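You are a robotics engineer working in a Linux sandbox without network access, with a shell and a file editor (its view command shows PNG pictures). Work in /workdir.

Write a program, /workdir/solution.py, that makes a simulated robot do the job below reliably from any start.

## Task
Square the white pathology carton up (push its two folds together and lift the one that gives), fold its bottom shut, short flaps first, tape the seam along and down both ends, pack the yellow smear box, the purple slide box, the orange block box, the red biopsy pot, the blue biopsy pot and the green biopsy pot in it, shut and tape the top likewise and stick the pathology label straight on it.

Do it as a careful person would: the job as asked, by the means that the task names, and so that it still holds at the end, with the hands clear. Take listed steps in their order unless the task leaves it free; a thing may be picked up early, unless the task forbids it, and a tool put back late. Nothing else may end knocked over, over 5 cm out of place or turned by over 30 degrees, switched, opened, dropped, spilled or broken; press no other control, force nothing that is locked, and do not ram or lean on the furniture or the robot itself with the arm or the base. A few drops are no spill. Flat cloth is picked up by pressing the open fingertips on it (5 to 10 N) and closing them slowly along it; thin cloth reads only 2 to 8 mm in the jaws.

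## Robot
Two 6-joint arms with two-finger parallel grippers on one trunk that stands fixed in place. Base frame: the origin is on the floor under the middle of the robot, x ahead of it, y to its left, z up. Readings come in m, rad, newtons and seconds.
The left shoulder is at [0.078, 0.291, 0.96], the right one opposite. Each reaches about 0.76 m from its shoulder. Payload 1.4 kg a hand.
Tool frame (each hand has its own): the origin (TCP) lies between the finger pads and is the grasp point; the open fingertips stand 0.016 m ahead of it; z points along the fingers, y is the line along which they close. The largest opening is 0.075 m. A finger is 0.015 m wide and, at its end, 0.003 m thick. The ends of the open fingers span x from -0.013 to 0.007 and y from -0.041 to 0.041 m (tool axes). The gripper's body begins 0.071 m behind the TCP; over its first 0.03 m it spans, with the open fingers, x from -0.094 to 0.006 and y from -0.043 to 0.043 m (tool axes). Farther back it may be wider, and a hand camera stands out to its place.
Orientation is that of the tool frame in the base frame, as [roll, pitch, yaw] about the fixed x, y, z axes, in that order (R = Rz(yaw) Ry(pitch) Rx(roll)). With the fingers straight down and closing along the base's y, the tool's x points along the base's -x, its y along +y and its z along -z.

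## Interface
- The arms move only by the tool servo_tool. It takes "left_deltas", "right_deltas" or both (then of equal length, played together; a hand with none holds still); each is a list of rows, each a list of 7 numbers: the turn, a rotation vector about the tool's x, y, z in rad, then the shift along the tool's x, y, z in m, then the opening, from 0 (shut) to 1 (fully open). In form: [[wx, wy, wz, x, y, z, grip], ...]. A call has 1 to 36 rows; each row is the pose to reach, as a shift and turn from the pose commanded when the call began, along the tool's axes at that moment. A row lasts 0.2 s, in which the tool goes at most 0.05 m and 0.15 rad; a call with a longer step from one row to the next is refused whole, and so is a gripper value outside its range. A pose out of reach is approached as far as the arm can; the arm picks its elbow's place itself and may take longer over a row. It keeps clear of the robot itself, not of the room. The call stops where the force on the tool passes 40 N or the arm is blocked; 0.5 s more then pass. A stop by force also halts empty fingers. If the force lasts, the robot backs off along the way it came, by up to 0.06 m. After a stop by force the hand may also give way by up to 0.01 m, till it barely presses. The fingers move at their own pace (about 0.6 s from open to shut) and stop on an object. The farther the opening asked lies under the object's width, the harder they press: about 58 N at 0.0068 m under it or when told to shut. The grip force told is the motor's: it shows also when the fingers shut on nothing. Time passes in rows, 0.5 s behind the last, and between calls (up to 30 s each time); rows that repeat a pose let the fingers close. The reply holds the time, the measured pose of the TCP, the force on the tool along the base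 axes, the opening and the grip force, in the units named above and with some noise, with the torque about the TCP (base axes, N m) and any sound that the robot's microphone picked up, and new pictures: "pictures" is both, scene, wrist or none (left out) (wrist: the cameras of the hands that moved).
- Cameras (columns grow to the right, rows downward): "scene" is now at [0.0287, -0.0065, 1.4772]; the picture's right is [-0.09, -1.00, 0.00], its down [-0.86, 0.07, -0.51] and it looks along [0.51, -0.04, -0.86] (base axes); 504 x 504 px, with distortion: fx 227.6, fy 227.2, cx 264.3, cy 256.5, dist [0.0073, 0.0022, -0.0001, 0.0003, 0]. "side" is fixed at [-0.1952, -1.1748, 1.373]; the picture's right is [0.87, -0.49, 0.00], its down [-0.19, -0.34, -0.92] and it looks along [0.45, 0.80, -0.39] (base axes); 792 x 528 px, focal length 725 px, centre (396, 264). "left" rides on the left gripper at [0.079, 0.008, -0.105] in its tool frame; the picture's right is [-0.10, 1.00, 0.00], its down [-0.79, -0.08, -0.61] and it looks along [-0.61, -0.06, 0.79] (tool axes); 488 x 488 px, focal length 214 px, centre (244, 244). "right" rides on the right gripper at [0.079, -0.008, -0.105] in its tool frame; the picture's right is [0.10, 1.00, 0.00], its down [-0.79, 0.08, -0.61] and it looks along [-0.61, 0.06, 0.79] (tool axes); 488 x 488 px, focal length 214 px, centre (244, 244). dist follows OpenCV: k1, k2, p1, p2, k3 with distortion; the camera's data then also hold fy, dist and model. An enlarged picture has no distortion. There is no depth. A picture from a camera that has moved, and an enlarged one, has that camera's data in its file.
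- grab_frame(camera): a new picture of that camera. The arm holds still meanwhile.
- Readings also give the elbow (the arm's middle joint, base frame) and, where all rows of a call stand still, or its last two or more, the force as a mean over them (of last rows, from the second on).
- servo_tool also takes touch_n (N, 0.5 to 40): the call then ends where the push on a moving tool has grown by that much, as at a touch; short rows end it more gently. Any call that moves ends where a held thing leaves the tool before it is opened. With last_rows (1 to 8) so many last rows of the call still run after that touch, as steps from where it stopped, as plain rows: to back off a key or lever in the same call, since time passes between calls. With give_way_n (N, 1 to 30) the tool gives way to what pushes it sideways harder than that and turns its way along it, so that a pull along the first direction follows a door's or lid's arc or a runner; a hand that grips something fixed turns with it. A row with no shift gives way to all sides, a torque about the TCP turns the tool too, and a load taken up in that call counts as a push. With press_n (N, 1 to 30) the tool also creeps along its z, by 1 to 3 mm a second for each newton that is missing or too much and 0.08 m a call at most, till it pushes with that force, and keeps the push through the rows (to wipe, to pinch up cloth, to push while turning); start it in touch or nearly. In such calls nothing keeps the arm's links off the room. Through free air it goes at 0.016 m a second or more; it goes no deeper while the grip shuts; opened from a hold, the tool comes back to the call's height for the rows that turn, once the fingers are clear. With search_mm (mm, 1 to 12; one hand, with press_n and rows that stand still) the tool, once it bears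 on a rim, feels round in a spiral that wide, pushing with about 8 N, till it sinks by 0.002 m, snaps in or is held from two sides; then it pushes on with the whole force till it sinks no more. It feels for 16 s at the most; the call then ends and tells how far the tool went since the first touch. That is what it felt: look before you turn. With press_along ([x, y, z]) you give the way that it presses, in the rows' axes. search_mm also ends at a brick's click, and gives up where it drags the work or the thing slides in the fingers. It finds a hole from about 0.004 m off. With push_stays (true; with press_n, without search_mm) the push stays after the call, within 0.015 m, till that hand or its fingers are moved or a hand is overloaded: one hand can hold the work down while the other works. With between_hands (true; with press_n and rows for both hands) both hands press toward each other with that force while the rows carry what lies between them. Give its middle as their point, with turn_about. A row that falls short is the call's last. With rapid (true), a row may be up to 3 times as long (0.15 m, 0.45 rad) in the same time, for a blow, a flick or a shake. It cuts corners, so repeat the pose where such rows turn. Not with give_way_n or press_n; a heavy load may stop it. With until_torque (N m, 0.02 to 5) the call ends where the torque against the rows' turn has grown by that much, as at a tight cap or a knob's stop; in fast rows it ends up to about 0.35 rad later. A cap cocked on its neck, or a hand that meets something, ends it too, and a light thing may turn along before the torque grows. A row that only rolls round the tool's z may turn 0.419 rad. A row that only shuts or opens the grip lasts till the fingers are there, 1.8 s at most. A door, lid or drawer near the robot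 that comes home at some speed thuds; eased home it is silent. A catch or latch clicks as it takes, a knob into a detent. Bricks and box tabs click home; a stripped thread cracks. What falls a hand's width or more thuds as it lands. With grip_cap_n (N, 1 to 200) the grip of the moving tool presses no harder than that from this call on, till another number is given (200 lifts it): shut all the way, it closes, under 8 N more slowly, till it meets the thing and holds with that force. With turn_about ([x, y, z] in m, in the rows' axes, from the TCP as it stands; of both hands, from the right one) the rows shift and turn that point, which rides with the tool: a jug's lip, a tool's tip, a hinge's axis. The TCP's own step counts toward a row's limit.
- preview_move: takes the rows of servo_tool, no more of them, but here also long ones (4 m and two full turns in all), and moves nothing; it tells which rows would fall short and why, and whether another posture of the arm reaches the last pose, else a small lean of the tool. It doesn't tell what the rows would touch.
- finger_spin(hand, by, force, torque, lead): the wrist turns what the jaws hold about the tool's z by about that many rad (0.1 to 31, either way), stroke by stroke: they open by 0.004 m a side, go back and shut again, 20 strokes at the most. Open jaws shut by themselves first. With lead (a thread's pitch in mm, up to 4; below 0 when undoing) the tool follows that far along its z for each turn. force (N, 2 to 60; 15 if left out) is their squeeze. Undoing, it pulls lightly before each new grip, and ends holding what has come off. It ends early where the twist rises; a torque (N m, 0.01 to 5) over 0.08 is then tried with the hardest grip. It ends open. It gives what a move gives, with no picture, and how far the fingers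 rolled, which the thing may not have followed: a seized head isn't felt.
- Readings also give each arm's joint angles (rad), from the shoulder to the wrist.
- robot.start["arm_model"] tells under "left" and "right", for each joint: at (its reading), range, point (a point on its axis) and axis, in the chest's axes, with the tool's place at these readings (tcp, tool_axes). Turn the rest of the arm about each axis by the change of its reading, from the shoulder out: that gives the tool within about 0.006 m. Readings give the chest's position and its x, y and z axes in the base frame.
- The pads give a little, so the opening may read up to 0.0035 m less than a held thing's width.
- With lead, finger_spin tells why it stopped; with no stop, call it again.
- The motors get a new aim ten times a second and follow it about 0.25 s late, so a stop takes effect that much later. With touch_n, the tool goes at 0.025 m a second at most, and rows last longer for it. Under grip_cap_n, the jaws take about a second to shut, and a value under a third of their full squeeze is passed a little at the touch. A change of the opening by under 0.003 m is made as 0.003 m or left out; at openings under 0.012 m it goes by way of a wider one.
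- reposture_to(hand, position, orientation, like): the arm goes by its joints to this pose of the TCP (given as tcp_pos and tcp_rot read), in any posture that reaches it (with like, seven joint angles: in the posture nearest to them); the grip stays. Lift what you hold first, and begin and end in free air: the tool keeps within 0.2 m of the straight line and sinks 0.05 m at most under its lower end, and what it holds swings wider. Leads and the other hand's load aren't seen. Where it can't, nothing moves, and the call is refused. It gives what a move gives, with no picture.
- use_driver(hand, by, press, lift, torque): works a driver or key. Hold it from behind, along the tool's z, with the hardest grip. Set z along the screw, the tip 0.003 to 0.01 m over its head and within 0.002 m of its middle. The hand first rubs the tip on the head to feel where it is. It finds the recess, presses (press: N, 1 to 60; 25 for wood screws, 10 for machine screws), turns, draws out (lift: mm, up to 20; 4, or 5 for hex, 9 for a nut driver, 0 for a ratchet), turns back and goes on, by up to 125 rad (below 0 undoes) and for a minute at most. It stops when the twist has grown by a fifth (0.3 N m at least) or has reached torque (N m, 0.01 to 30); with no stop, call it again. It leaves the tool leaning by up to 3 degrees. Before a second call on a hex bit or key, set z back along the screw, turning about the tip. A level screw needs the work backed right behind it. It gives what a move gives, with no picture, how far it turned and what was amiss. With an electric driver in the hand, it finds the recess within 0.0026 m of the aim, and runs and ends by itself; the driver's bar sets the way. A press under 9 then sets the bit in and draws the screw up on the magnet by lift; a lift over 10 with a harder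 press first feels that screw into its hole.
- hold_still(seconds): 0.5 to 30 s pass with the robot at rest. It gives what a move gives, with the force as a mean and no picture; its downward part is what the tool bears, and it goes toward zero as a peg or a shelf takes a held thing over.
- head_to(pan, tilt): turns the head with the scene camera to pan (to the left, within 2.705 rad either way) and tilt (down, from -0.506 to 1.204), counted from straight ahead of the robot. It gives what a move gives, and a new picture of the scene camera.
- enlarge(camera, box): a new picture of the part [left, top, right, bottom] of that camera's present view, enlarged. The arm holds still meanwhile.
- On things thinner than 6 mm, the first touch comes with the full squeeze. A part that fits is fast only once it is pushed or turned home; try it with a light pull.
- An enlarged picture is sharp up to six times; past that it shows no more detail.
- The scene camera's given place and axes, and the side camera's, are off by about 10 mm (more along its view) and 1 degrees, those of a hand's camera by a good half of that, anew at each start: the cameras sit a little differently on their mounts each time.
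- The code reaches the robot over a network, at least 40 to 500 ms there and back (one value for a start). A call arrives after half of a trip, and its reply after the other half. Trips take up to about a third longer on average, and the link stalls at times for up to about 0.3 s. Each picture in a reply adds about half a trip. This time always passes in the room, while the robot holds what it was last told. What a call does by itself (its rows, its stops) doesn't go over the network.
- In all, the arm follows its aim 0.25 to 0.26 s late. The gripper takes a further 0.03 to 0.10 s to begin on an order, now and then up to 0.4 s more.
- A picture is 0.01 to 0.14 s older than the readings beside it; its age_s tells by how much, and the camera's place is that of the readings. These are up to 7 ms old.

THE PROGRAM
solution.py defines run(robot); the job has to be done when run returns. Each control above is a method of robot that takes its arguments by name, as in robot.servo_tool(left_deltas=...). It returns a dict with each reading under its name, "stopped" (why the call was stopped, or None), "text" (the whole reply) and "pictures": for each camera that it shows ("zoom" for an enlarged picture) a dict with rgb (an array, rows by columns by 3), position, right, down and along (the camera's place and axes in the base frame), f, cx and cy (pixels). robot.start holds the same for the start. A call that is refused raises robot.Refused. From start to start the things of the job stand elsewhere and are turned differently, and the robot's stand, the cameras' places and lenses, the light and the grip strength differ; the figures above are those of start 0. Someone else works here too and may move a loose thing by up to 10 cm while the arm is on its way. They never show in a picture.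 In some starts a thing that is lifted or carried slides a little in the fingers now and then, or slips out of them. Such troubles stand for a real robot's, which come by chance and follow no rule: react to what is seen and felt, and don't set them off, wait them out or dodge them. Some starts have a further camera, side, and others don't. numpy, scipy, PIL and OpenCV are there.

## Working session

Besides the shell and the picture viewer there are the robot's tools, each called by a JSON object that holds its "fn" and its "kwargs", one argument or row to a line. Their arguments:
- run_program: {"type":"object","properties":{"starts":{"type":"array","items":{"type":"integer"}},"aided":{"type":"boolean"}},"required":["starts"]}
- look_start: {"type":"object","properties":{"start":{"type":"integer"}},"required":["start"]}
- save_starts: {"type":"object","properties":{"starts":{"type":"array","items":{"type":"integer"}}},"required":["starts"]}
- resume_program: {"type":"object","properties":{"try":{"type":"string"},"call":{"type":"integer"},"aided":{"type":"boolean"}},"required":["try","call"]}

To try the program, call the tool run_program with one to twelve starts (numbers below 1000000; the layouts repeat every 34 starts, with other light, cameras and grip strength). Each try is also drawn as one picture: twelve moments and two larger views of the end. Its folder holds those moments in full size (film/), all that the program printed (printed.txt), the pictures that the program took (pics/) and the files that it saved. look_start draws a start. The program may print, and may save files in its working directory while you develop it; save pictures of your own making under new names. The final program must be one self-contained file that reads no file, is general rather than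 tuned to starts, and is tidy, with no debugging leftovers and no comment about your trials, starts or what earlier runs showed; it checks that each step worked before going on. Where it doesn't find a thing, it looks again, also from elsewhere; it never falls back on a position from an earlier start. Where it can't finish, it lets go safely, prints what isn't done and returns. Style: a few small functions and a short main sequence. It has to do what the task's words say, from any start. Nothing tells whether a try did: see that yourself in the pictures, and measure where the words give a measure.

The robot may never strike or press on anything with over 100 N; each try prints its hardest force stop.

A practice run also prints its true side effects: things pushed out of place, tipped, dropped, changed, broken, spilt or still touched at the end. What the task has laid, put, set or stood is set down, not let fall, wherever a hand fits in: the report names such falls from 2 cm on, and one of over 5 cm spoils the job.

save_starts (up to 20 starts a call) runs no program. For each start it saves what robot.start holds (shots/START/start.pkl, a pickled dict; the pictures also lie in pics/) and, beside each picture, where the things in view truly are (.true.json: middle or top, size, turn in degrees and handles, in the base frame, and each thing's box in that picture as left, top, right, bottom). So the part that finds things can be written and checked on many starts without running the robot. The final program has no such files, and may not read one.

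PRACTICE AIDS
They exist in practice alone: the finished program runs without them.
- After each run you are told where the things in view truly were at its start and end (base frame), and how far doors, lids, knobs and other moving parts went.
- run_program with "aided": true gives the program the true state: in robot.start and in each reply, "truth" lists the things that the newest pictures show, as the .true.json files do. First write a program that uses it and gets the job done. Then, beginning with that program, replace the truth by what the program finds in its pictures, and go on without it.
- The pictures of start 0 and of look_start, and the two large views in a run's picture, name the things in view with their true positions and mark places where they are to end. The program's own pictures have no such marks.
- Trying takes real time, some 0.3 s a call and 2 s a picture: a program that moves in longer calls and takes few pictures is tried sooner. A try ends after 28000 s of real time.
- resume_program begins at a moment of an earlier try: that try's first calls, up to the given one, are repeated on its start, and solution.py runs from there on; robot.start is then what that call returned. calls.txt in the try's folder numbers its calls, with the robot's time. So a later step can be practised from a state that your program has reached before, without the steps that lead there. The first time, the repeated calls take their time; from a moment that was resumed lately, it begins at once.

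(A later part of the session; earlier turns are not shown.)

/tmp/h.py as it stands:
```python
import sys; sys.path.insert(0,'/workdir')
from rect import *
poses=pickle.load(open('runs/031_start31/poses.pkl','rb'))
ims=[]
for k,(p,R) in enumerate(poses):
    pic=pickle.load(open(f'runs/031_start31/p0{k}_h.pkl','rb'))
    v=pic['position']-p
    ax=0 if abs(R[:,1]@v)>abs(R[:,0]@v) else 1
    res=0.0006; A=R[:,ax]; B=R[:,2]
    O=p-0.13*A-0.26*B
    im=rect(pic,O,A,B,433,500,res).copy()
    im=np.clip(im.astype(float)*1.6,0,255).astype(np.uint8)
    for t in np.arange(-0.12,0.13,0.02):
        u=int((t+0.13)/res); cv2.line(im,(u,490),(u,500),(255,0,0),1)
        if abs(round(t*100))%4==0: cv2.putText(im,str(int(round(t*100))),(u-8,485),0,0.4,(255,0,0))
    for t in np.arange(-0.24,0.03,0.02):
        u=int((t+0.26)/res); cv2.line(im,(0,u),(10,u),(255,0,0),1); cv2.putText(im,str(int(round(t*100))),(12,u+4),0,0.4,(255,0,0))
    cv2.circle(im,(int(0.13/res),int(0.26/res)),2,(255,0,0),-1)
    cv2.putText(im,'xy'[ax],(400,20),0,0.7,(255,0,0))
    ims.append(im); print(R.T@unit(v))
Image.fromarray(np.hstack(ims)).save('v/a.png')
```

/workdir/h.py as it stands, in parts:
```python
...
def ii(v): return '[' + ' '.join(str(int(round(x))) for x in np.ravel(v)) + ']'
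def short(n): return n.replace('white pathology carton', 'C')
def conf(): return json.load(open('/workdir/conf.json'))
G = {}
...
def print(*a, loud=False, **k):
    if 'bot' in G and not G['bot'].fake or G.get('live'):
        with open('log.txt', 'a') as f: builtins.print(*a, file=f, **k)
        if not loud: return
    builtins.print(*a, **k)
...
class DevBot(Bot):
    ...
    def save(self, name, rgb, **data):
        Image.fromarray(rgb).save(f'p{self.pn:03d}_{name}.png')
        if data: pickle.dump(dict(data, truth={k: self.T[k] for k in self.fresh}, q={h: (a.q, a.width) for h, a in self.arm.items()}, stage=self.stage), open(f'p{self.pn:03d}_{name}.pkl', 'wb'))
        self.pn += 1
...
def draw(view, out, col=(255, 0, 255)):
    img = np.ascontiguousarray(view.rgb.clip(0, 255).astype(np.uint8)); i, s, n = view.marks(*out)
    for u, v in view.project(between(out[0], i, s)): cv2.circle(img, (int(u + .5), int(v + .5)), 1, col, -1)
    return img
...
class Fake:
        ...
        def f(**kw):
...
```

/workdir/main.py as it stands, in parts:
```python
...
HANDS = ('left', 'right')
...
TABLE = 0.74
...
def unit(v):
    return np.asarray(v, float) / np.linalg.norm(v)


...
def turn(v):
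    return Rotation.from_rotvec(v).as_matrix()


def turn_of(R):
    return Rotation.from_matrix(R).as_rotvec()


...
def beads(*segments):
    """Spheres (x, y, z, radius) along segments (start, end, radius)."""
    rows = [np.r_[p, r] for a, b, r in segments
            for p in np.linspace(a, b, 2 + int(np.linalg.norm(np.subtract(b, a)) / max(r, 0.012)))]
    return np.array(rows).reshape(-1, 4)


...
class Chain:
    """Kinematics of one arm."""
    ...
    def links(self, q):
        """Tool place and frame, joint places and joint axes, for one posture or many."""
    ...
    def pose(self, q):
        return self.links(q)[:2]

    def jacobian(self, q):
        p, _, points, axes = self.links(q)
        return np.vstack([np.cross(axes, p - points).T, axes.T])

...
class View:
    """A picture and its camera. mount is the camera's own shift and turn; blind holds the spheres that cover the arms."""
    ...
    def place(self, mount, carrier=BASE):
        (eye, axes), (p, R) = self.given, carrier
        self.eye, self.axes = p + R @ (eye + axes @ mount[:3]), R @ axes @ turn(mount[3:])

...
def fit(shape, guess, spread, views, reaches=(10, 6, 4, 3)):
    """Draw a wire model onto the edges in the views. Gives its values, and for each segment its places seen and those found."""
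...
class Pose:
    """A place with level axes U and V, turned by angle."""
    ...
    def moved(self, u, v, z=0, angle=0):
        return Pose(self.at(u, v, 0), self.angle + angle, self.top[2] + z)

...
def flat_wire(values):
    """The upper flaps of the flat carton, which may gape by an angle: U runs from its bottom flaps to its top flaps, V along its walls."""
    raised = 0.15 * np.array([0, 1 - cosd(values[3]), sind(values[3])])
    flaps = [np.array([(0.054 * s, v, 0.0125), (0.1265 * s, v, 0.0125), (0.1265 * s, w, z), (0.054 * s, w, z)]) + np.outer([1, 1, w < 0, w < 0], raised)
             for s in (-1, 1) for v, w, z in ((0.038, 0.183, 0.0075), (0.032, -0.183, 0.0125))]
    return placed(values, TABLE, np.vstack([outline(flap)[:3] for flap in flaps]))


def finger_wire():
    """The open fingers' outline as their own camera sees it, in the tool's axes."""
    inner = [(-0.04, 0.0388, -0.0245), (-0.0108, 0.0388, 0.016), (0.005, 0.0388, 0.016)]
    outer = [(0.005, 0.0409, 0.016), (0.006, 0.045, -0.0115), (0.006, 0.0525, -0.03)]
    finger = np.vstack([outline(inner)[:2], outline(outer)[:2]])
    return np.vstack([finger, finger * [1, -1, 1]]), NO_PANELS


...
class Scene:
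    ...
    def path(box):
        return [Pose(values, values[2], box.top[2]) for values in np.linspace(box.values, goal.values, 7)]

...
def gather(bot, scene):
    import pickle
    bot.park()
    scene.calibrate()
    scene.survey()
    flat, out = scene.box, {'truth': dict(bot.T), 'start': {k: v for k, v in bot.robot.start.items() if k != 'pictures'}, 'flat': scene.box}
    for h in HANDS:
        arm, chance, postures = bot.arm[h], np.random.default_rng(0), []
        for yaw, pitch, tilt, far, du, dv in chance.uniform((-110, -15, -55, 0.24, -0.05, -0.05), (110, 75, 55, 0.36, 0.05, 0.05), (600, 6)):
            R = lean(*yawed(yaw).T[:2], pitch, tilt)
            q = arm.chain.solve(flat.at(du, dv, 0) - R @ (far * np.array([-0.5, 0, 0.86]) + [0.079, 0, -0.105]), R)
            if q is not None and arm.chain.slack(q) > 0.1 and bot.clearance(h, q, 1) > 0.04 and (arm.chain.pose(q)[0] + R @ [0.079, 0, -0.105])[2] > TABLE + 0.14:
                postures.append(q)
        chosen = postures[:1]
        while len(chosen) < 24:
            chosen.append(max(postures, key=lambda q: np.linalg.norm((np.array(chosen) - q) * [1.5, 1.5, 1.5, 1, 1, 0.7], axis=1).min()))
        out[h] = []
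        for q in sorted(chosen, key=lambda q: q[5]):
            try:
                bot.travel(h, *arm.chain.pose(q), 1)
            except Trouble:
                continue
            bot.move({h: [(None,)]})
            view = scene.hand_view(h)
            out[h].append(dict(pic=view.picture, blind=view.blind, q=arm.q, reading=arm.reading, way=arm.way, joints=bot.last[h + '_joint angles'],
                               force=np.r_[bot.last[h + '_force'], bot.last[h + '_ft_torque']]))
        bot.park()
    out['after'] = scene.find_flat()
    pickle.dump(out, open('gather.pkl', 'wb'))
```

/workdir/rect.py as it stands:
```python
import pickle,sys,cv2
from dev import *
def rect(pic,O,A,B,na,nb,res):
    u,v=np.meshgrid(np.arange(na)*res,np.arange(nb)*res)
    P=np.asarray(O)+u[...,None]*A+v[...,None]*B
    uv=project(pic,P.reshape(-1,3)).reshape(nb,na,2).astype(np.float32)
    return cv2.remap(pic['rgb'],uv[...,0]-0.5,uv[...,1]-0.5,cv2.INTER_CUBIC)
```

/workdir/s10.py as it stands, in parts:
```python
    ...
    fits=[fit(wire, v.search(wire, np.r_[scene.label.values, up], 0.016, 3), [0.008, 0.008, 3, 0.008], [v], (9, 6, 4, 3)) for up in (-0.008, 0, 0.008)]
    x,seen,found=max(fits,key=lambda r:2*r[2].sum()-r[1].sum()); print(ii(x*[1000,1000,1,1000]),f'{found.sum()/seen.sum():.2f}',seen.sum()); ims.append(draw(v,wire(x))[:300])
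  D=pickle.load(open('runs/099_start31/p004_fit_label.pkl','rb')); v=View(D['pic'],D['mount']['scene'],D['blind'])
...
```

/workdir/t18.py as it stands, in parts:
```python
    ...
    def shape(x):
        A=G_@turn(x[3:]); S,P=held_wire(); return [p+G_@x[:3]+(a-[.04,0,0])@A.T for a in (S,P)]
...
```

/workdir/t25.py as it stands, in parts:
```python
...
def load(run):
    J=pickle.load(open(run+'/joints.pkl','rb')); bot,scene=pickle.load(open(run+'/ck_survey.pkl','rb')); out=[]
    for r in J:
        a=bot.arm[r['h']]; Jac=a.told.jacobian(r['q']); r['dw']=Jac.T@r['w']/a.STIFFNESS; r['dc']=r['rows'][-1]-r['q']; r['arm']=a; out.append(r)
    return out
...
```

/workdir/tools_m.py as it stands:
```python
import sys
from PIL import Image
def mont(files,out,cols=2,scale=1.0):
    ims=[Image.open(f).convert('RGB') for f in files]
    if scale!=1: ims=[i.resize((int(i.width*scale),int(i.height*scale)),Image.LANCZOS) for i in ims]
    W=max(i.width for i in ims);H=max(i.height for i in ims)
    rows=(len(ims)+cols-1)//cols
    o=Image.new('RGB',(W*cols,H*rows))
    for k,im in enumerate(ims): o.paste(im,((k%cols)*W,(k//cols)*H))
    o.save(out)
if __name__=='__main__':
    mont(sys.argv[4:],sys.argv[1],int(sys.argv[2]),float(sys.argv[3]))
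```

{"fn": "run_program", "kwargs": {
  "starts": [23,28,9,2,5,12,0,19],
  "aided": true
}}

```text
start 23: the program ran to its end; ended at 294 s after 196 calls; force stops 0; side effects: none; picture: runs/108_start23/film.png
truly, at the start (base frame, m): white pathology carton middle [0.52, -0.032, 0.742], turned -91.0 degrees; yellow smear box middle [0.471, 0.225, 0.755], turned -12.0 degrees; white pathology carton inside top [0.476, -0.031, 0.818], turned -91.0 degrees; purple slide box middle [0.511, 0.39, 0.759], turned -11.0 degrees; orange block box middle [0.491, 0.308, 0.761], turned -18.0 degrees; red biopsy pot middle [0.604, 0.368, 0.765], turned -14.0 degrees; blue biopsy pot middle [0.584, 0.285, 0.765], turned -14.0 degrees; green biopsy pot middle [0.564, 0.203, 0.765], turned -14.0 degrees; pathology label middle [0.492, -0.554, 0.815], turned -81.0 degrees; white pathology carton front bottom flap middle [0.432, -0.03, 0.742], turned to 0.0 degrees (shut 90.0, open 0.0); white pathology carton left bottom flap middle [0.436, 0.005, 0.748], turned to 0.0 degrees (shut 90.0, open 0.0); white pathology carton back bottom flap middle [0.429, -0.18, 0.751], turned to 0.0 degrees (shut 90.0, open 0.0); white pathology carton left wall middle [0.521, 0.003, 0.748], turned to 2.0 degrees (shut 90.0, open 0.0); white pathology carton back wall middle [0.517, -0.182, 0.751], turned to 178.0 degrees (shut 90.0, open 0.0); specimen tray middle [0.53, 0.298, 0.746], turned -14.0 degrees; white pathology carton left top flap middle [0.606, 0.001, 0.748], turned to 0.0 degrees (shut 90.0, open 0.0)
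truly, at the end (base frame, m): white pathology carton middle [0.52, -0.032, 0.742], turned -91.0 degrees; yellow smear box middle [0.471, 0.225, 0.755], turned -12.0 degrees; white pathology carton inside top [0.476, -0.031, 0.818], turned -91.0 degrees; purple slide box middle [0.511, 0.39, 0.759], turned -11.0 degrees; orange block box middle [0.491, 0.308, 0.761], turned -18.0 degrees; red biopsy pot middle [0.604, 0.368, 0.765], turned -14.0 degrees; blue biopsy pot middle [0.584, 0.285, 0.765], turned -14.0 degrees; green biopsy pot middle [0.564, 0.203, 0.765], turned -14.0 degrees; pathology label middle [0.492, -0.554, 0.815], turned -81.0 degrees; label feeder middle [0.518, -0.55, 0.777], turned -81.0 degrees
truly, parts that move: white pathology carton front bottom flap turns from 90 (shut) to 0 (open) degrees: 0 at the start, 0 to 0 on the way, 0 at the end; white pathology carton left bottom flap turns from 90 (shut) to 0 (open) degrees: 0 at the start, 0 to 0 on the way, 0 at the end; white pathology carton back bottom flap turns from 90 (shut) to 0 (open) degrees: 0 at the start, 0 to 0 on the way, 0 at the end; white pathology carton left wall turns from 90 (shut) to 0 (open) degrees: 2 at the start, 2 to 2 on the way, 2 at the end; white pathology carton back wall turns from 90 (shut) to 0 (open) degrees: 178 at the start, 178 to 178 on the way, 178 at the end; white pathology carton left top flap turns from 90 (shut) to 0 (open) degrees: 0 at the start, 0 to 0 on the way, 0 at the end; white pathology carton front top flap turns from 90 (shut) to 0 (open) degrees: 0 at the start, 0 to 0 on the way, 0 at the end; white pathology carton right bottom flap turns from 90 (shut) to 0 (open) degrees: -0 at the start, -0 to -0 on the way, -0 at the end

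start 28: the program ran to its end; ended at 223 s after 197 calls; force stops 0; side effects: none; picture: runs/108_start28/film.png
truly, at the start (base frame, m): white pathology carton middle [0.457, 0.053, 0.742], turned -84.0 degrees; yellow smear box middle [0.582, 0.41, 0.755], turned 136.0 degrees; white pathology carton inside top [0.413, 0.049, 0.818], turned -84.0 degrees; purple slide box middle [0.459, 0.292, 0.759], turned 137.0 degrees; orange block box middle [0.521, 0.351, 0.761], turned 130.0 degrees; red biopsy pot middle [0.394, 0.361, 0.765], turned 134.0 degrees; blue biopsy pot middle [0.455, 0.42, 0.765], turned 134.0 degrees; green biopsy pot middle [0.516, 0.478, 0.765], turned 134.0 degrees; pathology label middle [0.466, -0.449, 0.815], turned -107.0 degrees; white pathology carton back bottom flap middle [0.384, -0.105, 0.751], turned to 0.0 degrees (shut 90.0, open 0.0); white pathology carton front bottom flap middle [0.369, 0.044, 0.742], turned to 0.0 degrees (shut 90.0, open 0.0); white pathology carton left bottom flap middle [0.369, 0.079, 0.748], turned to 0.0 degrees (shut 90.0, open 0.0); white pathology carton right bottom flap middle [0.392, -0.14, 0.744], turned to -0.0 degrees (shut 90.0, open 0.0); white pathology carton back wall middle [0.472, -0.096, 0.751], turned to 178.0 degrees (shut 90.0, open 0.0); white pathology carton left wall middle [0.454, 0.088, 0.748], turned to 2.0 degrees (shut 90.0, open 0.0); white pathology carton right wall middle [0.476, -0.131, 0.744], turned to 2.0 degrees (shut 90.0, open 0.0)
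truly, at the end (base frame, m): white pathology carton middle [0.457, 0.053, 0.742], turned -84.0 degrees; yellow smear box middle [0.582, 0.41, 0.755], turned 136.0 degrees; white pathology carton inside top [0.413, 0.049, 0.818], turned -84.0 degrees; purple slide box middle [0.459, 0.292, 0.759], turned 137.0 degrees; orange block box middle [0.521, 0.351, 0.761], turned 130.0 degrees; red biopsy pot middle [0.394, 0.361, 0.765], turned 134.0 degrees; blue biopsy pot middle [0.455, 0.42, 0.765], turned 134.0 degrees; green biopsy pot middle [0.516, 0.478, 0.765], turned 134.0 degrees; pathology label middle [0.466, -0.449, 0.815], turned -107.0 degrees; label feeder middle [0.49, -0.456, 0.777], turned -107.0 degrees; specimen tray middle [0.493, 0.38, 0.746], turned 134.0 degrees; red tape gun middle [0.498, -0.279, 0.769], turned 6.0 degrees
truly, parts that move: white pathology carton back bottom flap turns from 90 (shut) to 0 (open) degrees: 0 at the start, 0 to 0 on the way, 0 at the end; white pathology carton front bottom flap turns from 90 (shut) to 0 (open) degrees: 0 at the start, 0 to 0 on the way, 0 at the end; white pathology carton left bottom flap turns from 90 (shut) to 0 (open) degrees: 0 at the start, 0 to 0 on the way, 0 at the end; white pathology carton right bottom flap turns from 90 (shut) to 0 (open) degrees: -0 at the start, -0 to -0 on the way, -0 at the end; white pathology carton back wall turns from 90 (shut) to 0 (open) degrees: 178 at the start, 178 to 178 on the way, 178 at the end; white pathology carton left wall turns from 90 (shut) to 0 (open) degrees: 2 at the start, 2 to 2 on the way, 2 at the end; white pathology carton right wall turns from 90 (shut) to 0 (open) degrees: 2 at the start, 2 to 2 on the way, 2 at the end; white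 pathology carton left top flap turns from 90 (shut) to 0 (open) degrees: 0 at the start, 0 to 0 on the way, 0 at the end

start 9: the program ran to its end; ended at 233 s after 198 calls; force stops 0; side effects: none; picture: runs/108_start9/film.png
truly, at the start (base frame, m): white pathology carton middle [0.477, 0.031, 0.742], turned -83.0 degrees; yellow smear box middle [0.528, 0.404, 0.755], turned 158.0 degrees; white pathology carton inside top [0.433, 0.026, 0.818], turned -83.0 degrees; purple slide box middle [0.458, 0.249, 0.759], turned 159.0 degrees; orange block box middle [0.493, 0.327, 0.761], turned 152.0 degrees; red biopsy pot middle [0.372, 0.288, 0.765], turned 156.0 degrees; blue biopsy pot middle [0.407, 0.366, 0.765], turned 156.0 degrees; green biopsy pot middle [0.442, 0.443, 0.765], turned 156.0 degrees; pathology label middle [0.49, -0.513, 0.815], turned -106.0 degrees; white pathology carton left bottom flap middle [0.389, 0.056, 0.748], turned to 0.0 degrees (shut 90.0, open 0.0); white pathology carton front bottom flap middle [0.389, 0.021, 0.742], turned to 0.0 degrees (shut 90.0, open 0.0); white pathology carton back bottom flap middle [0.407, -0.128, 0.751], turned to 0.0 degrees (shut 90.0, open 0.0); white pathology carton left wall middle [0.473, 0.066, 0.748], turned to 2.0 degrees (shut 90.0, open 0.0); white pathology carton right bottom flap middle [0.415, -0.162, 0.744], turned to -0.0 degrees (shut 90.0, open 0.0); white pathology carton back wall middle [0.495, -0.118, 0.751], turned to 178.0 degrees (shut 90.0, open 0.0); white pathology carton right wall middle [0.499, -0.153, 0.744], turned to 2.0 degrees (shut 90.0, open 0.0)
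truly, at the end (base frame, m): white pathology carton middle [0.477, 0.031, 0.742], turned -83.0 degrees; yellow smear box middle [0.528, 0.404, 0.755], turned 158.0 degrees; white pathology carton inside top [0.433, 0.026, 0.818], turned -83.0 degrees; purple slide box middle [0.458, 0.249, 0.759], turned 159.0 degrees; orange block box middle [0.493, 0.327, 0.761], turned 152.0 degrees; red biopsy pot middle [0.372, 0.288, 0.765], turned 156.0 degrees; blue biopsy pot middle [0.407, 0.366, 0.765], turned 156.0 degrees; green biopsy pot middle [0.442, 0.443, 0.765], turned 156.0 degrees; pathology label middle [0.49, -0.513, 0.815], turned -106.0 degrees; label feeder middle [0.515, -0.52, 0.777], turned -106.0 degrees; specimen tray middle [0.457, 0.343, 0.746], turned 156.0 degrees; red tape gun middle [0.478, -0.354, 0.769], turned -1.0 degrees
truly, parts that move: white pathology carton left bottom flap turns from 90 (shut) to 0 (open) degrees: 0 at the start, 0 to 0 on the way, 0 at the end; white pathology carton front bottom flap turns from 90 (shut) to 0 (open) degrees: 0 at the start, 0 to 0 on the way, 0 at the end; white pathology carton back bottom flap turns from 90 (shut) to 0 (open) degrees: 0 at the start, 0 to 0 on the way, 0 at the end; white pathology carton left wall turns from 90 (shut) to 0 (open) degrees: 2 at the start, 2 to 2 on the way, 2 at the end; white pathology carton right bottom flap turns from 90 (shut) to 0 (open) degrees: -0 at the start, -0 to -0 on the way, -0 at the end; white pathology carton back wall turns from 90 (shut) to 0 (open) degrees: 178 at the start, 178 to 178 on the way, 178 at the end; white pathology carton right wall turns from 90 (shut) to 0 (open) degrees: 2 at the start, 2 to 2 on the way, 2 at the end; white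 pathology carton left top flap turns from 90 (shut) to 0 (open) degrees: 0 at the start, 0 to 0 on the way, 0 at the end

start 2: the program ran to its end; ended at 221 s after 196 calls; force stops 0; side effects: none; picture: runs/108_start2/film.png
truly, at the start (base frame, m): white pathology carton middle [0.47, 0.022, 0.742], turned -79.0 degrees; yellow smear box middle [0.437, 0.246, 0.755], turned 28.0 degrees; white pathology carton inside top [0.426, 0.013, 0.818], turned -79.0 degrees; purple slide box middle [0.362, 0.398, 0.759], turned 29.0 degrees; orange block box middle [0.399, 0.322, 0.761], turned 22.0 degrees; red biopsy pot middle [0.447, 0.44, 0.765], turned 26.0 degrees; blue biopsy pot middle [0.484, 0.364, 0.765], turned 26.0 degrees; green biopsy pot middle [0.522, 0.288, 0.765], turned 26.0 degrees; pathology label middle [0.455, -0.513, 0.815], turned -99.0 degrees; white pathology carton left bottom flap middle [0.379, 0.04, 0.748], turned to 0.0 degrees (shut 90.0, open 0.0); white pathology carton front bottom flap middle [0.383, 0.004, 0.742], turned to 0.0 degrees (shut 90.0, open 0.0); specimen tray middle [0.435, 0.34, 0.746], turned 26.0 degrees; white pathology carton back bottom flap middle [0.412, -0.143, 0.751], turned to 0.0 degrees (shut 90.0, open 0.0); white pathology carton left wall middle [0.463, 0.056, 0.748], turned to 2.0 degrees (shut 90.0, open 0.0); white pathology carton right bottom flap middle [0.423, -0.176, 0.744], turned to -0.0 degrees (shut 90.0, open 0.0); white pathology carton back wall middle [0.499, -0.125, 0.751], turned to 178.0 degrees (shut 90.0, open 0.0)
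truly, at the end (base frame, m): white pathology carton middle [0.47, 0.022, 0.742], turned -79.0 degrees; yellow smear box middle [0.437, 0.246, 0.755], turned 28.0 degrees; white pathology carton inside top [0.426, 0.013, 0.818], turned -79.0 degrees; purple slide box middle [0.362, 0.398, 0.759], turned 29.0 degrees; orange block box middle [0.399, 0.322, 0.761], turned 22.0 degrees; red biopsy pot middle [0.447, 0.44, 0.765], turned 26.0 degrees; blue biopsy pot middle [0.484, 0.364, 0.765], turned 26.0 degrees; green biopsy pot middle [0.522, 0.288, 0.765], turned 26.0 degrees; pathology label middle [0.455, -0.513, 0.815], turned -99.0 degrees; label feeder middle [0.48, -0.517, 0.777], turned -99.0 degrees; specimen tray middle [0.435, 0.34, 0.746], turned 26.0 degrees; red tape gun middle [0.484, -0.337, 0.769], turned 13.0 degrees
truly, parts that move: white pathology carton left bottom flap turns from 90 (shut) to 0 (open) degrees: 0 at the start, 0 to 0 on the way, 0 at the end; white pathology carton front bottom flap turns from 90 (shut) to 0 (open) degrees: 0 at the start, 0 to 0 on the way, 0 at the end; white pathology carton back bottom flap turns from 90 (shut) to 0 (open) degrees: 0 at the start, 0 to 0 on the way, 0 at the end; white pathology carton left wall turns from 90 (shut) to 0 (open) degrees: 2 at the start, 2 to 2 on the way, 2 at the end; white pathology carton right bottom flap turns from 90 (shut) to 0 (open) degrees: -0 at the start, -0 to -0 on the way, -0 at the end; white pathology carton back wall turns from 90 (shut) to 0 (open) degrees: 178 at the start, 178 to 178 on the way, 178 at the end; white pathology carton left top flap turns from 90 (shut) to 0 (open) degrees: 0 at the start, 0 to 0 on the way, 0 at the end; white pathology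 carton front top flap turns from 90 (shut) to 0 (open) degrees: 0 at the start, 0 to 0 on the way, 0 at the end

start 5: the program ran to its end; ended at 254 s after 197 calls; force stops 0; side effects: none; picture: runs/108_start5/film.png
truly, at the start (base frame, m): white pathology carton middle [0.45, 0.143, 0.742], turned -74.0 degrees; yellow smear box middle [0.521, 0.558, 0.755], turned 149.0 degrees; white pathology carton inside top [0.407, 0.131, 0.818], turned -74.0 degrees; purple slide box middle [0.428, 0.415, 0.759], turned 150.0 degrees; orange block box middle [0.475, 0.486, 0.761], turned 143.0 degrees; red biopsy pot middle [0.349, 0.467, 0.765], turned 147.0 degrees; blue biopsy pot middle [0.395, 0.538, 0.765], turned 147.0 degrees; green biopsy pot middle [0.441, 0.609, 0.765], turned 147.0 degrees; pathology label middle [0.454, -0.371, 0.815], turned -86.0 degrees; white pathology carton back bottom flap middle [0.405, -0.025, 0.751], turned to 0.0 degrees (shut 90.0, open 0.0); white pathology carton right bottom flap middle [0.418, -0.058, 0.744], turned to -0.0 degrees (shut 90.0, open 0.0); white pathology carton front bottom flap middle [0.364, 0.119, 0.742], turned to 0.0 degrees (shut 90.0, open 0.0); white pathology carton left bottom flap middle [0.358, 0.154, 0.748], turned to 0.0 degrees (shut 90.0, open 0.0); white pathology carton back wall middle [0.49, -0.001, 0.751], turned to 178.0 degrees (shut 90.0, open 0.0); white pathology carton left wall middle [0.44, 0.177, 0.748], turned to 2.0 degrees (shut 90.0, open 0.0); specimen tray middle [0.441, 0.508, 0.746], turned 147.0 degrees
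truly, at the end (base frame, m): white pathology carton middle [0.45, 0.143, 0.742], turned -74.0 degrees; yellow smear box middle [0.521, 0.558, 0.755], turned 149.0 degrees; white pathology carton inside top [0.407, 0.131, 0.818], turned -74.0 degrees; purple slide box middle [0.428, 0.415, 0.759], turned 150.0 degrees; orange block box middle [0.475, 0.486, 0.761], turned 143.0 degrees; red biopsy pot middle [0.349, 0.467, 0.765], turned 147.0 degrees; blue biopsy pot middle [0.395, 0.538, 0.765], turned 147.0 degrees; green biopsy pot middle [0.441, 0.609, 0.765], turned 147.0 degrees; pathology label middle [0.454, -0.371, 0.815], turned -86.0 degrees; specimen tray middle [0.441, 0.508, 0.746], turned 147.0 degrees; label feeder middle [0.48, -0.37, 0.777], turned -86.0 degrees
truly, parts that move: white pathology carton back bottom flap turns from 90 (shut) to 0 (open) degrees: 0 at the start, 0 to 0 on the way, 0 at the end; white pathology carton right bottom flap turns from 90 (shut) to 0 (open) degrees: -0 at the start, -0 to -0 on the way, -0 at the end; white pathology carton front bottom flap turns from 90 (shut) to 0 (open) degrees: 0 at the start, 0 to 0 on the way, 0 at the end; white pathology carton left bottom flap turns from 90 (shut) to 0 (open) degrees: 0 at the start, 0 to 0 on the way, 0 at the end; white pathology carton back wall turns from 90 (shut) to 0 (open) degrees: 178 at the start, 178 to 178 on the way, 178 at the end; white pathology carton left wall turns from 90 (shut) to 0 (open) degrees: 2 at the start, 2 to 2 on the way, 2 at the end; white pathology carton left top flap turns from 90 (shut) to 0 (open) degrees: 0 at the start, 0 to 0 on the way, 0 at the end; white pathology carton front top flap turns from 90 (shut) to 0 (open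) degrees: 0 at the start, 0 to 0 on the way, 0 at the end

start 12: the program ran to its end; ended at 272 s after 196 calls; force stops 0; side effects: none; picture: runs/108_start12/film.png
truly, at the start (base frame, m): white pathology carton middle [0.445, 0.148, 0.742], turned -88.0 degrees; yellow smear box middle [0.31, 0.479, 0.755], turned -85.0 degrees; white pathology carton inside top [0.401, 0.147, 0.818], turned -88.0 degrees; purple slide box middle [0.479, 0.49, 0.759], turned -84.0 degrees; orange block box middle [0.395, 0.485, 0.761], turned -91.0 degrees; red biopsy pot middle [0.485, 0.395, 0.765], turned -87.0 degrees; blue biopsy pot middle [0.4, 0.39, 0.765], turned -87.0 degrees; green biopsy pot middle [0.316, 0.385, 0.765], turned -87.0 degrees; pathology label middle [0.4, -0.431, 0.815], turned -73.0 degrees; white pathology carton back bottom flap middle [0.361, -0.004, 0.751], turned to 0.0 degrees (shut 90.0, open 0.0); white pathology carton front bottom flap middle [0.357, 0.146, 0.742], turned to 0.0 degrees (shut 90.0, open 0.0); white pathology carton back wall middle [0.45, -0.002, 0.751], turned to 178.0 degrees (shut 90.0, open 0.0); white pathology carton left bottom flap middle [0.36, 0.181, 0.748], turned to 0.0 degrees (shut 90.0, open 0.0); white pathology carton left wall middle [0.445, 0.183, 0.748], turned to 2.0 degrees (shut 90.0, open 0.0); specimen tray middle [0.397, 0.445, 0.746], turned -87.0 degrees; white pathology carton back top flap middle [0.538, 0.001, 0.751], turned to 0.0 degrees (shut 90.0, open 0.0)
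truly, at the end (base frame, m): white pathology carton middle [0.445, 0.148, 0.742], turned -88.0 degrees; yellow smear box middle [0.31, 0.479, 0.755], turned -85.0 degrees; white pathology carton inside top [0.401, 0.147, 0.818], turned -88.0 degrees; purple slide box middle [0.479, 0.49, 0.759], turned -84.0 degrees; orange block box middle [0.395, 0.485, 0.761], turned -91.0 degrees; red biopsy pot middle [0.485, 0.395, 0.765], turned -87.0 degrees; blue biopsy pot middle [0.4, 0.39, 0.765], turned -87.0 degrees; green biopsy pot middle [0.316, 0.385, 0.765], turned -87.0 degrees; pathology label middle [0.4, -0.431, 0.815], turned -73.0 degrees; label feeder middle [0.425, -0.423, 0.777], turned -73.0 degrees; specimen tray middle [0.397, 0.445, 0.746], turned -87.0 degrees
truly, parts that move: white pathology carton back bottom flap turns from 90 (shut) to 0 (open) degrees: 0 at the start, 0 to 0 on the way, 0 at the end; white pathology carton front bottom flap turns from 90 (shut) to 0 (open) degrees: 0 at the start, 0 to 0 on the way, 0 at the end; white pathology carton back wall turns from 90 (shut) to 0 (open) degrees: 178 at the start, 178 to 178 on the way, 178 at the end; white pathology carton left bottom flap turns from 90 (shut) to 0 (open) degrees: 0 at the start, 0 to 0 on the way, 0 at the end; white pathology carton left wall turns from 90 (shut) to 0 (open) degrees: 2 at the start, 2 to 2 on the way, 2 at the end; white pathology carton back top flap turns from 90 (shut) to 0 (open) degrees: 0 at the start, 0 to 0 on the way, 0 at the end; white pathology carton left top flap turns from 90 (shut) to 0 (open) degrees: 0 at the start, 0 to 0 on the way, 0 at the end; white pathology carton front top flap turns from 90 (shut) to 0 (open) degrees: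 0 at the start, 0 to 0 on the way, 0 at the end

start 0: the program ran to its end; ended at 268 s after 196 calls; force stops 0; side effects: none; picture: runs/108_start0/film.png
truly, at the start (base frame, m): yellow smear box middle [0.5, 0.395, 0.755], turned -170.0 degrees; white pathology carton inside top [0.472, 0.003, 0.818], turned -83.0 degrees; purple slide box middle [0.525, 0.227, 0.759], turned -169.0 degrees; orange block box middle [0.513, 0.311, 0.761], turned -175.0 degrees; red biopsy pot middle [0.431, 0.213, 0.765], turned -172.0 degrees; blue biopsy pot middle [0.419, 0.297, 0.765], turned -172.0 degrees; green biopsy pot middle [0.406, 0.381, 0.765], turned -172.0 degrees; pathology label middle [0.476, -0.505, 0.815], turned -110.0 degrees; white pathology carton front bottom flap middle [0.428, -0.002, 0.742], turned to 0.0 degrees (shut 90.0, open 0.0); white pathology carton left bottom flap middle [0.428, 0.033, 0.748], turned to 0.0 degrees (shut 90.0, open 0.0); white pathology carton back bottom flap middle [0.445, -0.151, 0.751], turned to 0.0 degrees (shut 90.0, open 0.0); white pathology carton right bottom flap middle [0.453, -0.185, 0.744], turned to -0.0 degrees (shut 90.0, open 0.0); white pathology carton left wall middle [0.512, 0.043, 0.748], turned to 2.0 degrees (shut 90.0, open 0.0); specimen tray middle [0.473, 0.305, 0.746], turned -172.0 degrees; white pathology carton back wall middle [0.533, -0.141, 0.751], turned to 178.0 degrees (shut 90.0, open 0.0); white pathology carton right wall middle [0.537, -0.176, 0.744], turned to 2.0 degrees (shut 90.0, open 0.0)
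truly, at the end (base frame, m): white pathology carton middle [0.516, 0.008, 0.742], turned -83.0 degrees; yellow smear box middle [0.5, 0.395, 0.755], turned -170.0 degrees; white pathology carton inside top [0.472, 0.003, 0.818], turned -83.0 degrees; purple slide box middle [0.525, 0.227, 0.759], turned -169.0 degrees; orange block box middle [0.513, 0.311, 0.761], turned -175.0 degrees; red biopsy pot middle [0.431, 0.213, 0.765], turned -172.0 degrees; blue biopsy pot middle [0.419, 0.297, 0.765], turned -172.0 degrees; green biopsy pot middle [0.406, 0.381, 0.765], turned -172.0 degrees; pathology label middle [0.476, -0.505, 0.815], turned -110.0 degrees; label feeder middle [0.5, -0.514, 0.777], turned -110.0 degrees; specimen tray middle [0.473, 0.305, 0.746], turned -172.0 degrees
truly, parts that move: white pathology carton front bottom flap turns from 90 (shut) to 0 (open) degrees: 0 at the start, 0 to 0 on the way, 0 at the end; white pathology carton left bottom flap turns from 90 (shut) to 0 (open) degrees: 0 at the start, 0 to 0 on the way, 0 at the end; white pathology carton back bottom flap turns from 90 (shut) to 0 (open) degrees: 0 at the start, 0 to 0 on the way, 0 at the end; white pathology carton right bottom flap turns from 90 (shut) to 0 (open) degrees: -0 at the start, -0 to -0 on the way, -0 at the end; white pathology carton left wall turns from 90 (shut) to 0 (open) degrees: 2 at the start, 2 to 2 on the way, 2 at the end; white pathology carton back wall turns from 90 (shut) to 0 (open) degrees: 178 at the start, 178 to 178 on the way, 178 at the end; white pathology carton right wall turns from 90 (shut) to 0 (open) degrees: 2 at the start, 2 to 2 on the way, 2 at the end; white pathology carton left top flap turns from 90 (shut) to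 0 (open) degrees: 0 at the start, 0 to 0 on the way, 0 at the end

start 19: the program ran to its end; ended at 219 s after 198 calls; force stops 0; side effects: none; picture: runs/108_start19/film.png
truly, at the start (base frame, m): white pathology carton middle [0.349, 0.121, 0.742], turned -107.0 degrees; yellow smear box middle [0.321, 0.368, 0.755], turned -2.0 degrees; white pathology carton inside top [0.306, 0.135, 0.818], turned -107.0 degrees; purple slide box middle [0.334, 0.538, 0.759], turned -1.0 degrees; orange block box middle [0.328, 0.453, 0.761], turned -8.0 degrees; red biopsy pot middle [0.429, 0.53, 0.765], turned -4.0 degrees; blue biopsy pot middle [0.422, 0.446, 0.765], turned -4.0 degrees; green biopsy pot middle [0.416, 0.361, 0.765], turned -4.0 degrees; pathology label middle [0.309, -0.401, 0.815], turned -117.0 degrees; white pathology carton back bottom flap middle [0.219, 0.005, 0.751], turned to 0.0 degrees (shut 90.0, open 0.0); white pathology carton back wall middle [0.304, -0.022, 0.751], turned to 178.0 degrees (shut 90.0, open 0.0); white pathology carton front bottom flap middle [0.264, 0.148, 0.742], turned to 0.0 degrees (shut 90.0, open 0.0); white pathology carton back top flap middle [0.389, -0.048, 0.751], turned to 0.0 degrees (shut 90.0, open 0.0); white pathology carton left bottom flap middle [0.278, 0.18, 0.748], turned to 0.0 degrees (shut 90.0, open 0.0); white pathology carton left wall middle [0.359, 0.155, 0.748], turned to 2.0 degrees (shut 90.0, open 0.0); white pathology carton front top flap middle [0.433, 0.095, 0.742], turned to 0.0 degrees (shut 90.0, open 0.0)
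truly, at the end (base frame, m): white pathology carton middle [0.349, 0.121, 0.742], turned -107.0 degrees; yellow smear box middle [0.321, 0.368, 0.755], turned -2.0 degrees; white pathology carton inside top [0.306, 0.135, 0.818], turned -107.0 degrees; purple slide box middle [0.334, 0.538, 0.759], turned -1.0 degrees; orange block box middle [0.328, 0.453, 0.761], turned -8.0 degrees; red biopsy pot middle [0.429, 0.53, 0.765], turned -4.0 degrees; blue biopsy pot middle [0.422, 0.446, 0.765], turned -4.0 degrees; green biopsy pot middle [0.416, 0.361, 0.765], turned -4.0 degrees; pathology label middle [0.309, -0.401, 0.815], turned -117.0 degrees; label feeder middle [0.332, -0.413, 0.777], turned -117.0 degrees; specimen tray middle [0.368, 0.45, 0.746], turned -4.0 degrees; pink patient top middle [0.607, -0.453, 0.784], its own corners (two of the hem, then the upper outer ends) [[0.616, -0.547, 0.744], [0.588, -0.443, 0.742], [0.736, -0.534, 0.752], [0.548, -0.522, 0.741]], the middle of its top edge [0.64, -0.343, 0.744], 12% lying open; red tape gun middle [0.385, -0.223, 0.769], turned 2.0 degrees
truly, parts that move: white pathology carton back bottom flap turns from 90 (shut) to 0 (open) degrees: 0 at the start, 0 to 0 on the way, 0 at the end; white pathology carton back wall turns from 90 (shut) to 0 (open) degrees: 178 at the start, 178 to 178 on the way, 178 at the end; white pathology carton front bottom flap turns from 90 (shut) to 0 (open) degrees: 0 at the start, 0 to 0 on the way, 0 at the end; white pathology carton back top flap turns from 90 (shut) to 0 (open) degrees: 0 at the start, 0 to 0 on the way, 0 at the end; white pathology carton left bottom flap turns from 90 (shut) to 0 (open) degrees: 0 at the start, 0 to 0 on the way, 0 at the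 end; white pathology carton left wall turns from 90 (shut) to 0 (open) degrees: 2 at the start, 2 to 2 on the way, 2 at the end; white pathology carton front top flap turns from 90 (shut) to 0 (open) degrees: 0 at the start, 0 to 0 on the way, 0 at the end; white pathology carton left top flap turns from 90 (shut) to 0 (open) degrees: 0 at the start, 0 to 0 on the way, 0 at the end
```

```bash
cd /workdir && cat > t29.py <<'E'
import pickle,sys,glob,copy
sys.path.insert(0,'/workdir')
import h,main as m, numpy as np
from main import *
from PIL import Image
def one(f):
    D=pickle.load(open(f,'rb')); C=D['truth'].get('C')
    flat=D['flat']
    if C: a=C['yaw']+90; t=Pose(C['centre'],a,TABLE).moved(0,-0.075); print(f,'flat est-true',h.ii((flat.values-t.values)*[1000,1000,10]))
    res={}
    for hand in HANDS:
        ch=Chain(D['start'],hand); shots=[(View(s['pic'],np.zeros(6),s['blind'],s['reading']),s['q']) for s in D[hand]]
        bare,values=copy.copy(shots[0][0]),np.zeros(9); bare.blind=beads()
        def fingers(shift): bare.place(np.r_[shift,values[6:]]); return finger_wire()
        def carton(values):
            for view,q in shots: view.place(np.r_[shift,values[6:]],ch.pose(q+values[:6]))
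            return flat_wire(np.r_[flat.values,0])
        for _ in range(2):
            shift=fit(fingers,np.zeros(3),[0.005]*3,[bare],(16,10,6,4,3))[0]
            values,seen,found=fit(carton,np.zeros(9),[0.03]*6+[0.008]*3,[v for v,_ in shots],(24,16,10,6,4,3))
        mount=np.r_[shift,values[6:]]; out=[]; imgs=[]
        for (view,q),s in zip(shots,D[hand]):
            p,R=ch.pose(q+values[:6])
            def free(x): view.place(mount,(p+x[:3],turn(x[3:])@R)); return flat_wire(np.r_[flat.values,0])
            rs=[fit(free,np.zeros(6),[0.01]*3+[0.03]*3,[view],rr) for rr in ((24,16,10,6,4,3,3),(12,8,5,3,3))]
            x,sn,fd=max(rs,key=lambda r:r[2].sum()); imgs.append(h.draw(view,free(x))[:340])
            out.append(dict(q=q,p=p+x[:3],R=turn(x[3:])@R,x=x,seen=sn.sum(),share=fd.sum()/max(sn.sum(),1),way=s['way'],force=s['force'],joints=s['joints'],reading=s['reading']))
        X=np.array([o['x'] for o in out]); sh=np.array([o['share'] for o in out])
        print(hand,f'{found.sum()/seen.sum():.2f}',h.ii(shift*1000),h.ii(np.degrees(values)*10),'free share',np.median(sh).round(2),'rms',h.ii(np.sqrt((X[sh>0.75]**2).mean(0))*1000),(sh>0.75).sum())
        res[hand]=dict(views=out,mount=mount,offsets=values[:6],chain=ch)
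        Image.fromarray(np.vstack([np.hstack(imgs[k:k+6]) for k in (0,6,12)])).save(f.replace('gather.pkl',hand+'_free.png'))
    pickle.dump(res,open(f.replace('gather','free'),'wb'))
import multiprocessing
with multiprocessing.Pool(2) as pool: pool.map(one,sorted(glob.glob('runs/108_*/gather.pkl')))
E
OMP_NUM_THREADS=1 python t29.py; python tools_m.py v/a.png 1 0.6 runs/108_start23/right_free.png
```

```text
(no output)
```

View /workdir/v/a.png

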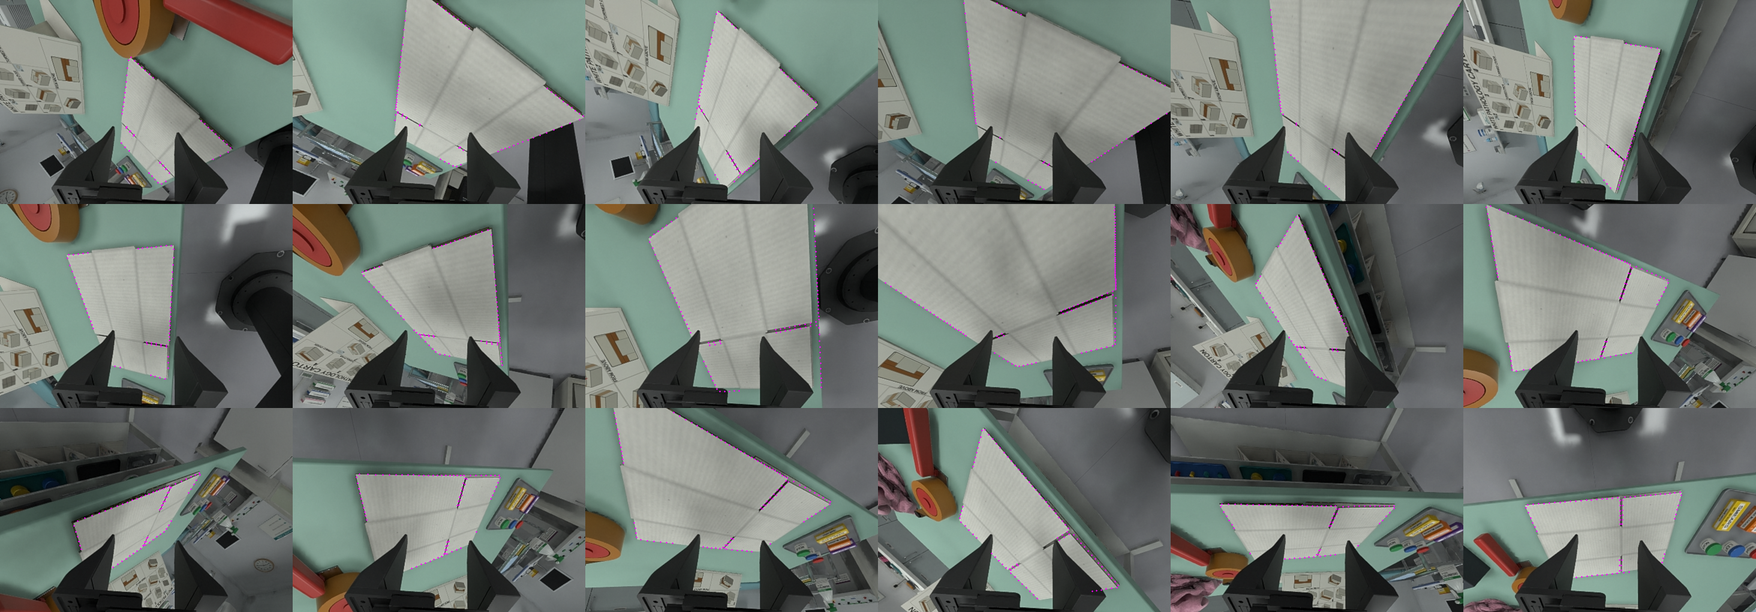

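```bash
cd /workdir && cat > t30.py <<'E'
import pickle,sys,glob,copy
sys.path.insert(0,'/workdir')
import h,main as m, numpy as np
from main import *
def grav(ch,q):
    p,R,points,axes=ch.links(q)
    def torque(place, force, joints=6): return (np.cross(place - points, force) * axes).sum(1) * (np.arange(6) < joints)
    return (torque(points[1:3].mean(0), 15 * Z, 2) + torque(points[2:4].mean(0), 12 * Z, 3) + torque(points[4], 6 * Z, 4)+ torque(p - R @ [0.03, 0, 0.1], 8 * Z))
data=[]
for f in sorted(glob.glob('runs/108_*/free.pkl')):
    D=pickle.load(open(f,'rb'))
    for hand in HANDS:
        d=D[hand]; V=[v for v in d['views'] if v['share']>0.8 and v['seen']>45]
        for v in V: v['tau']=grav(d['chain'],v['q'])
        data.append((f[9:-9]+hand[0],d['chain'],V,d))
W=np.r_[[1/0.002]*3,[1/0.008]*3]
def design(ch,v,terms):
    q=v['q']; p,R,points,axes=ch.links(q); J=ch.jacobian(q); cols=[J]; pri=[0.05]*6
    cols.append(np.vstack([np.zeros((3,3)),R])); pri+=[0.01]*3
    for t in terms:
        if t=='tip': cols.append(np.vstack([R,np.zeros((3,3))])); pri+=[0.005]*3
        if t=='base': cols.append(np.vstack([np.hstack([np.eye(3),-np.cross(np.eye(3),p-points[0])*-1]),np.hstack([np.zeros((3,3)),np.eye(3)])])); pri+=[0.005]*3+[0.02]*3
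        if t=='shift': cols.append(np.vstack([np.eye(3),np.zeros((3,3))])); pri+=[0.005]*3
        if t=='tau': cols.append(J*v['tau']); pri+=[0.01]*3+[0.03]*3
        if t=='sign': cols.append(J*np.tanh(v['tau']/0.1)); pri+=[0.02]*6
        if t=='way': cols.append(J*v['way']); pri+=[0.02]*6
        if t=='gain': cols.append(J*(q-[0,0.5,1.5,0,1.57,0])); pri+=[0.02]*6
        if t=='sin': cols+= [J*np.sin(q),J*np.cos(q)]; pri+=[0.02]*12
        if t=='sin2': cols+= [J*np.sin(2*q),J*np.cos(2*q)]; pri+=[0.02]*12
        if t=='axes':
            for k in range(6):
                a=axes[k]; b=unit(np.cross(a,axes[k-1] if k in (1,4,5) else axes[0] if k==0 and False else (points[k+1]-points[k] if k in (2,3) else [1,0,0]))); c=np.cross(a,b)
                cols.append(np.array([np.r_[np.cross(e,p-points[k]),e] for e in (b,c)]).T); pri+=[0.01]*2
        if t=='len':
            cols.append(np.array([np.r_[unit(points[k+1]-points[k]),0,0,0] for k in (1,2,3)]).T); pri+=[0.005]*3
    return np.hstack(cols),np.array(pri),np.r_[v['p']-p,turn_of(v['R']@R.T)]
def solve(ch,V,terms):
    A,pri,y=zip(*[design(ch,v,terms) for v in V]); A=np.array(A)*W[:,None]*pri[0]; y=np.array(y)*W; res=[]
    for k in range(len(V)):
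        a,b=np.delete(A,k,0).reshape(-1,A.shape[2]),np.delete(y,k,0).ravel(); x=np.linalg.solve(a.T@a+np.eye(a.shape[1]),a.T@b); res.append((y[k]-A[k]@x)/W)
    res=np.array(res); return x*pri[0],np.median(np.linalg.norm(res[:,:3],axis=1))*1000,np.median(np.linalg.norm(res[:,3:],axis=1))*1000
if __name__=='__main__':
  print([ (n,len(V)) for n,_,V,_ in data])
  for terms in [(),('tip',),('shift',),('base',),('tau',),('sign',),('way',),('gain',),('sin',),('sin2',),('axes',),('len',)]+[tuple(a.split(',')) for a in sys.argv[1:]]:
    r=np.array([solve(ch,V,terms)[1:] for _,ch,V,_ in data]); print(f'{",".join(terms):18}',r.mean(0).round(1),h.ii(r[:,0]),h.ii(r[:,1]))
E
OMP_NUM_THREADS=1 python t30.py
```

```text
[('start0l', 22), ('start0r', 24), ('start12l', 24), ('start12r', 24), ('start19l', 23), ('start19r', 23), ('start2l', 24), ('start2r', 24), ('start23l', 24), ('start23r', 23), ('start28l', 23), ('start28r', 24), ('start5l', 23), ('start5r', 23), ('start9l', 23), ('start9r', 24)]
                   [ 4.1 11.6] [4 2 4 2 4 4 5 4 3 8 4 7 4 4 4 4] [12 9 16 5 15 10 13 8 10 7 14 14 15 11 16 9]
tip                [ 3.7 11.6] [4 2 4 2 4 3 5 4 3 4 4 6 4 4 4 3] [12 8 16 6 16 10 13 8 10 9 14 14 14 11 15 9]
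shift              [2.9 9.6] [4 2 3 2 3 1 4 3 3 4 3 4 4 3 3 2] [10 9 12 5 11 8 12 7 10 7 12 11 12 6 14 8]
base               [3.  9.8] [4 2 3 2 4 2 4 3 3 4 3 4 4 3 4 2] [12 7 13 5 11 8 11 8 10 7 13 11 12 7 16 7]
tau                [ 3.7 12.2] [4 2 3 2 5 3 4 3 3 6 4 6 4 4 4 3] [11 9 15 5 14 9 14 10 10 13 13 17 16 15 14 11]
sign               [ 4.  12.1] [4 2 4 2 4 4 5 4 3 7 3 6 4 4 4 3] [12 9 17 5 14 11 14 10 11 10 14 15 14 14 15 11]
way                [ 4. 12.] [4 2 4 2 4 4 5 4 3 8 4 6 4 4 4 3] [11 9 16 5 14 13 16 10 11 9 12 12 14 14 15 10]
gain               [ 3.3 12.8] [4 2 3 1 4 2 5 3 3 3 4 5 4 4 4 2] [11 9 15 6 16 10 15 10 11 15 14 17 16 16 15 9]
sin                [ 3.3 12.8] [4 2 3 1 4 2 5 3 3 3 3 5 4 4 4 2] [11 8 16 6 16 11 15 10 10 15 14 17 16 17 14 9]
sin2               [ 3.3 12.7] [4 2 3 1 4 2 5 3 3 4 3 5 4 4 4 2] [10 8 14 7 16 11 14 10 11 14 12 17 17 18 15 9]
axes               [ 4.1 10.4] [3 2 4 2 4 4 4 4 3 9 3 7 3 5 3 4] [11 8 14 6 11 9 11 8 11 9 13 10 13 8 17 8]
len                [ 3.7 11.6] [4 2 3 2 4 3 5 3 3 7 3 6 4 4 4 3] [12 8 16 5 16 10 13 8 11 8 14 14 15 12 15 9]
```

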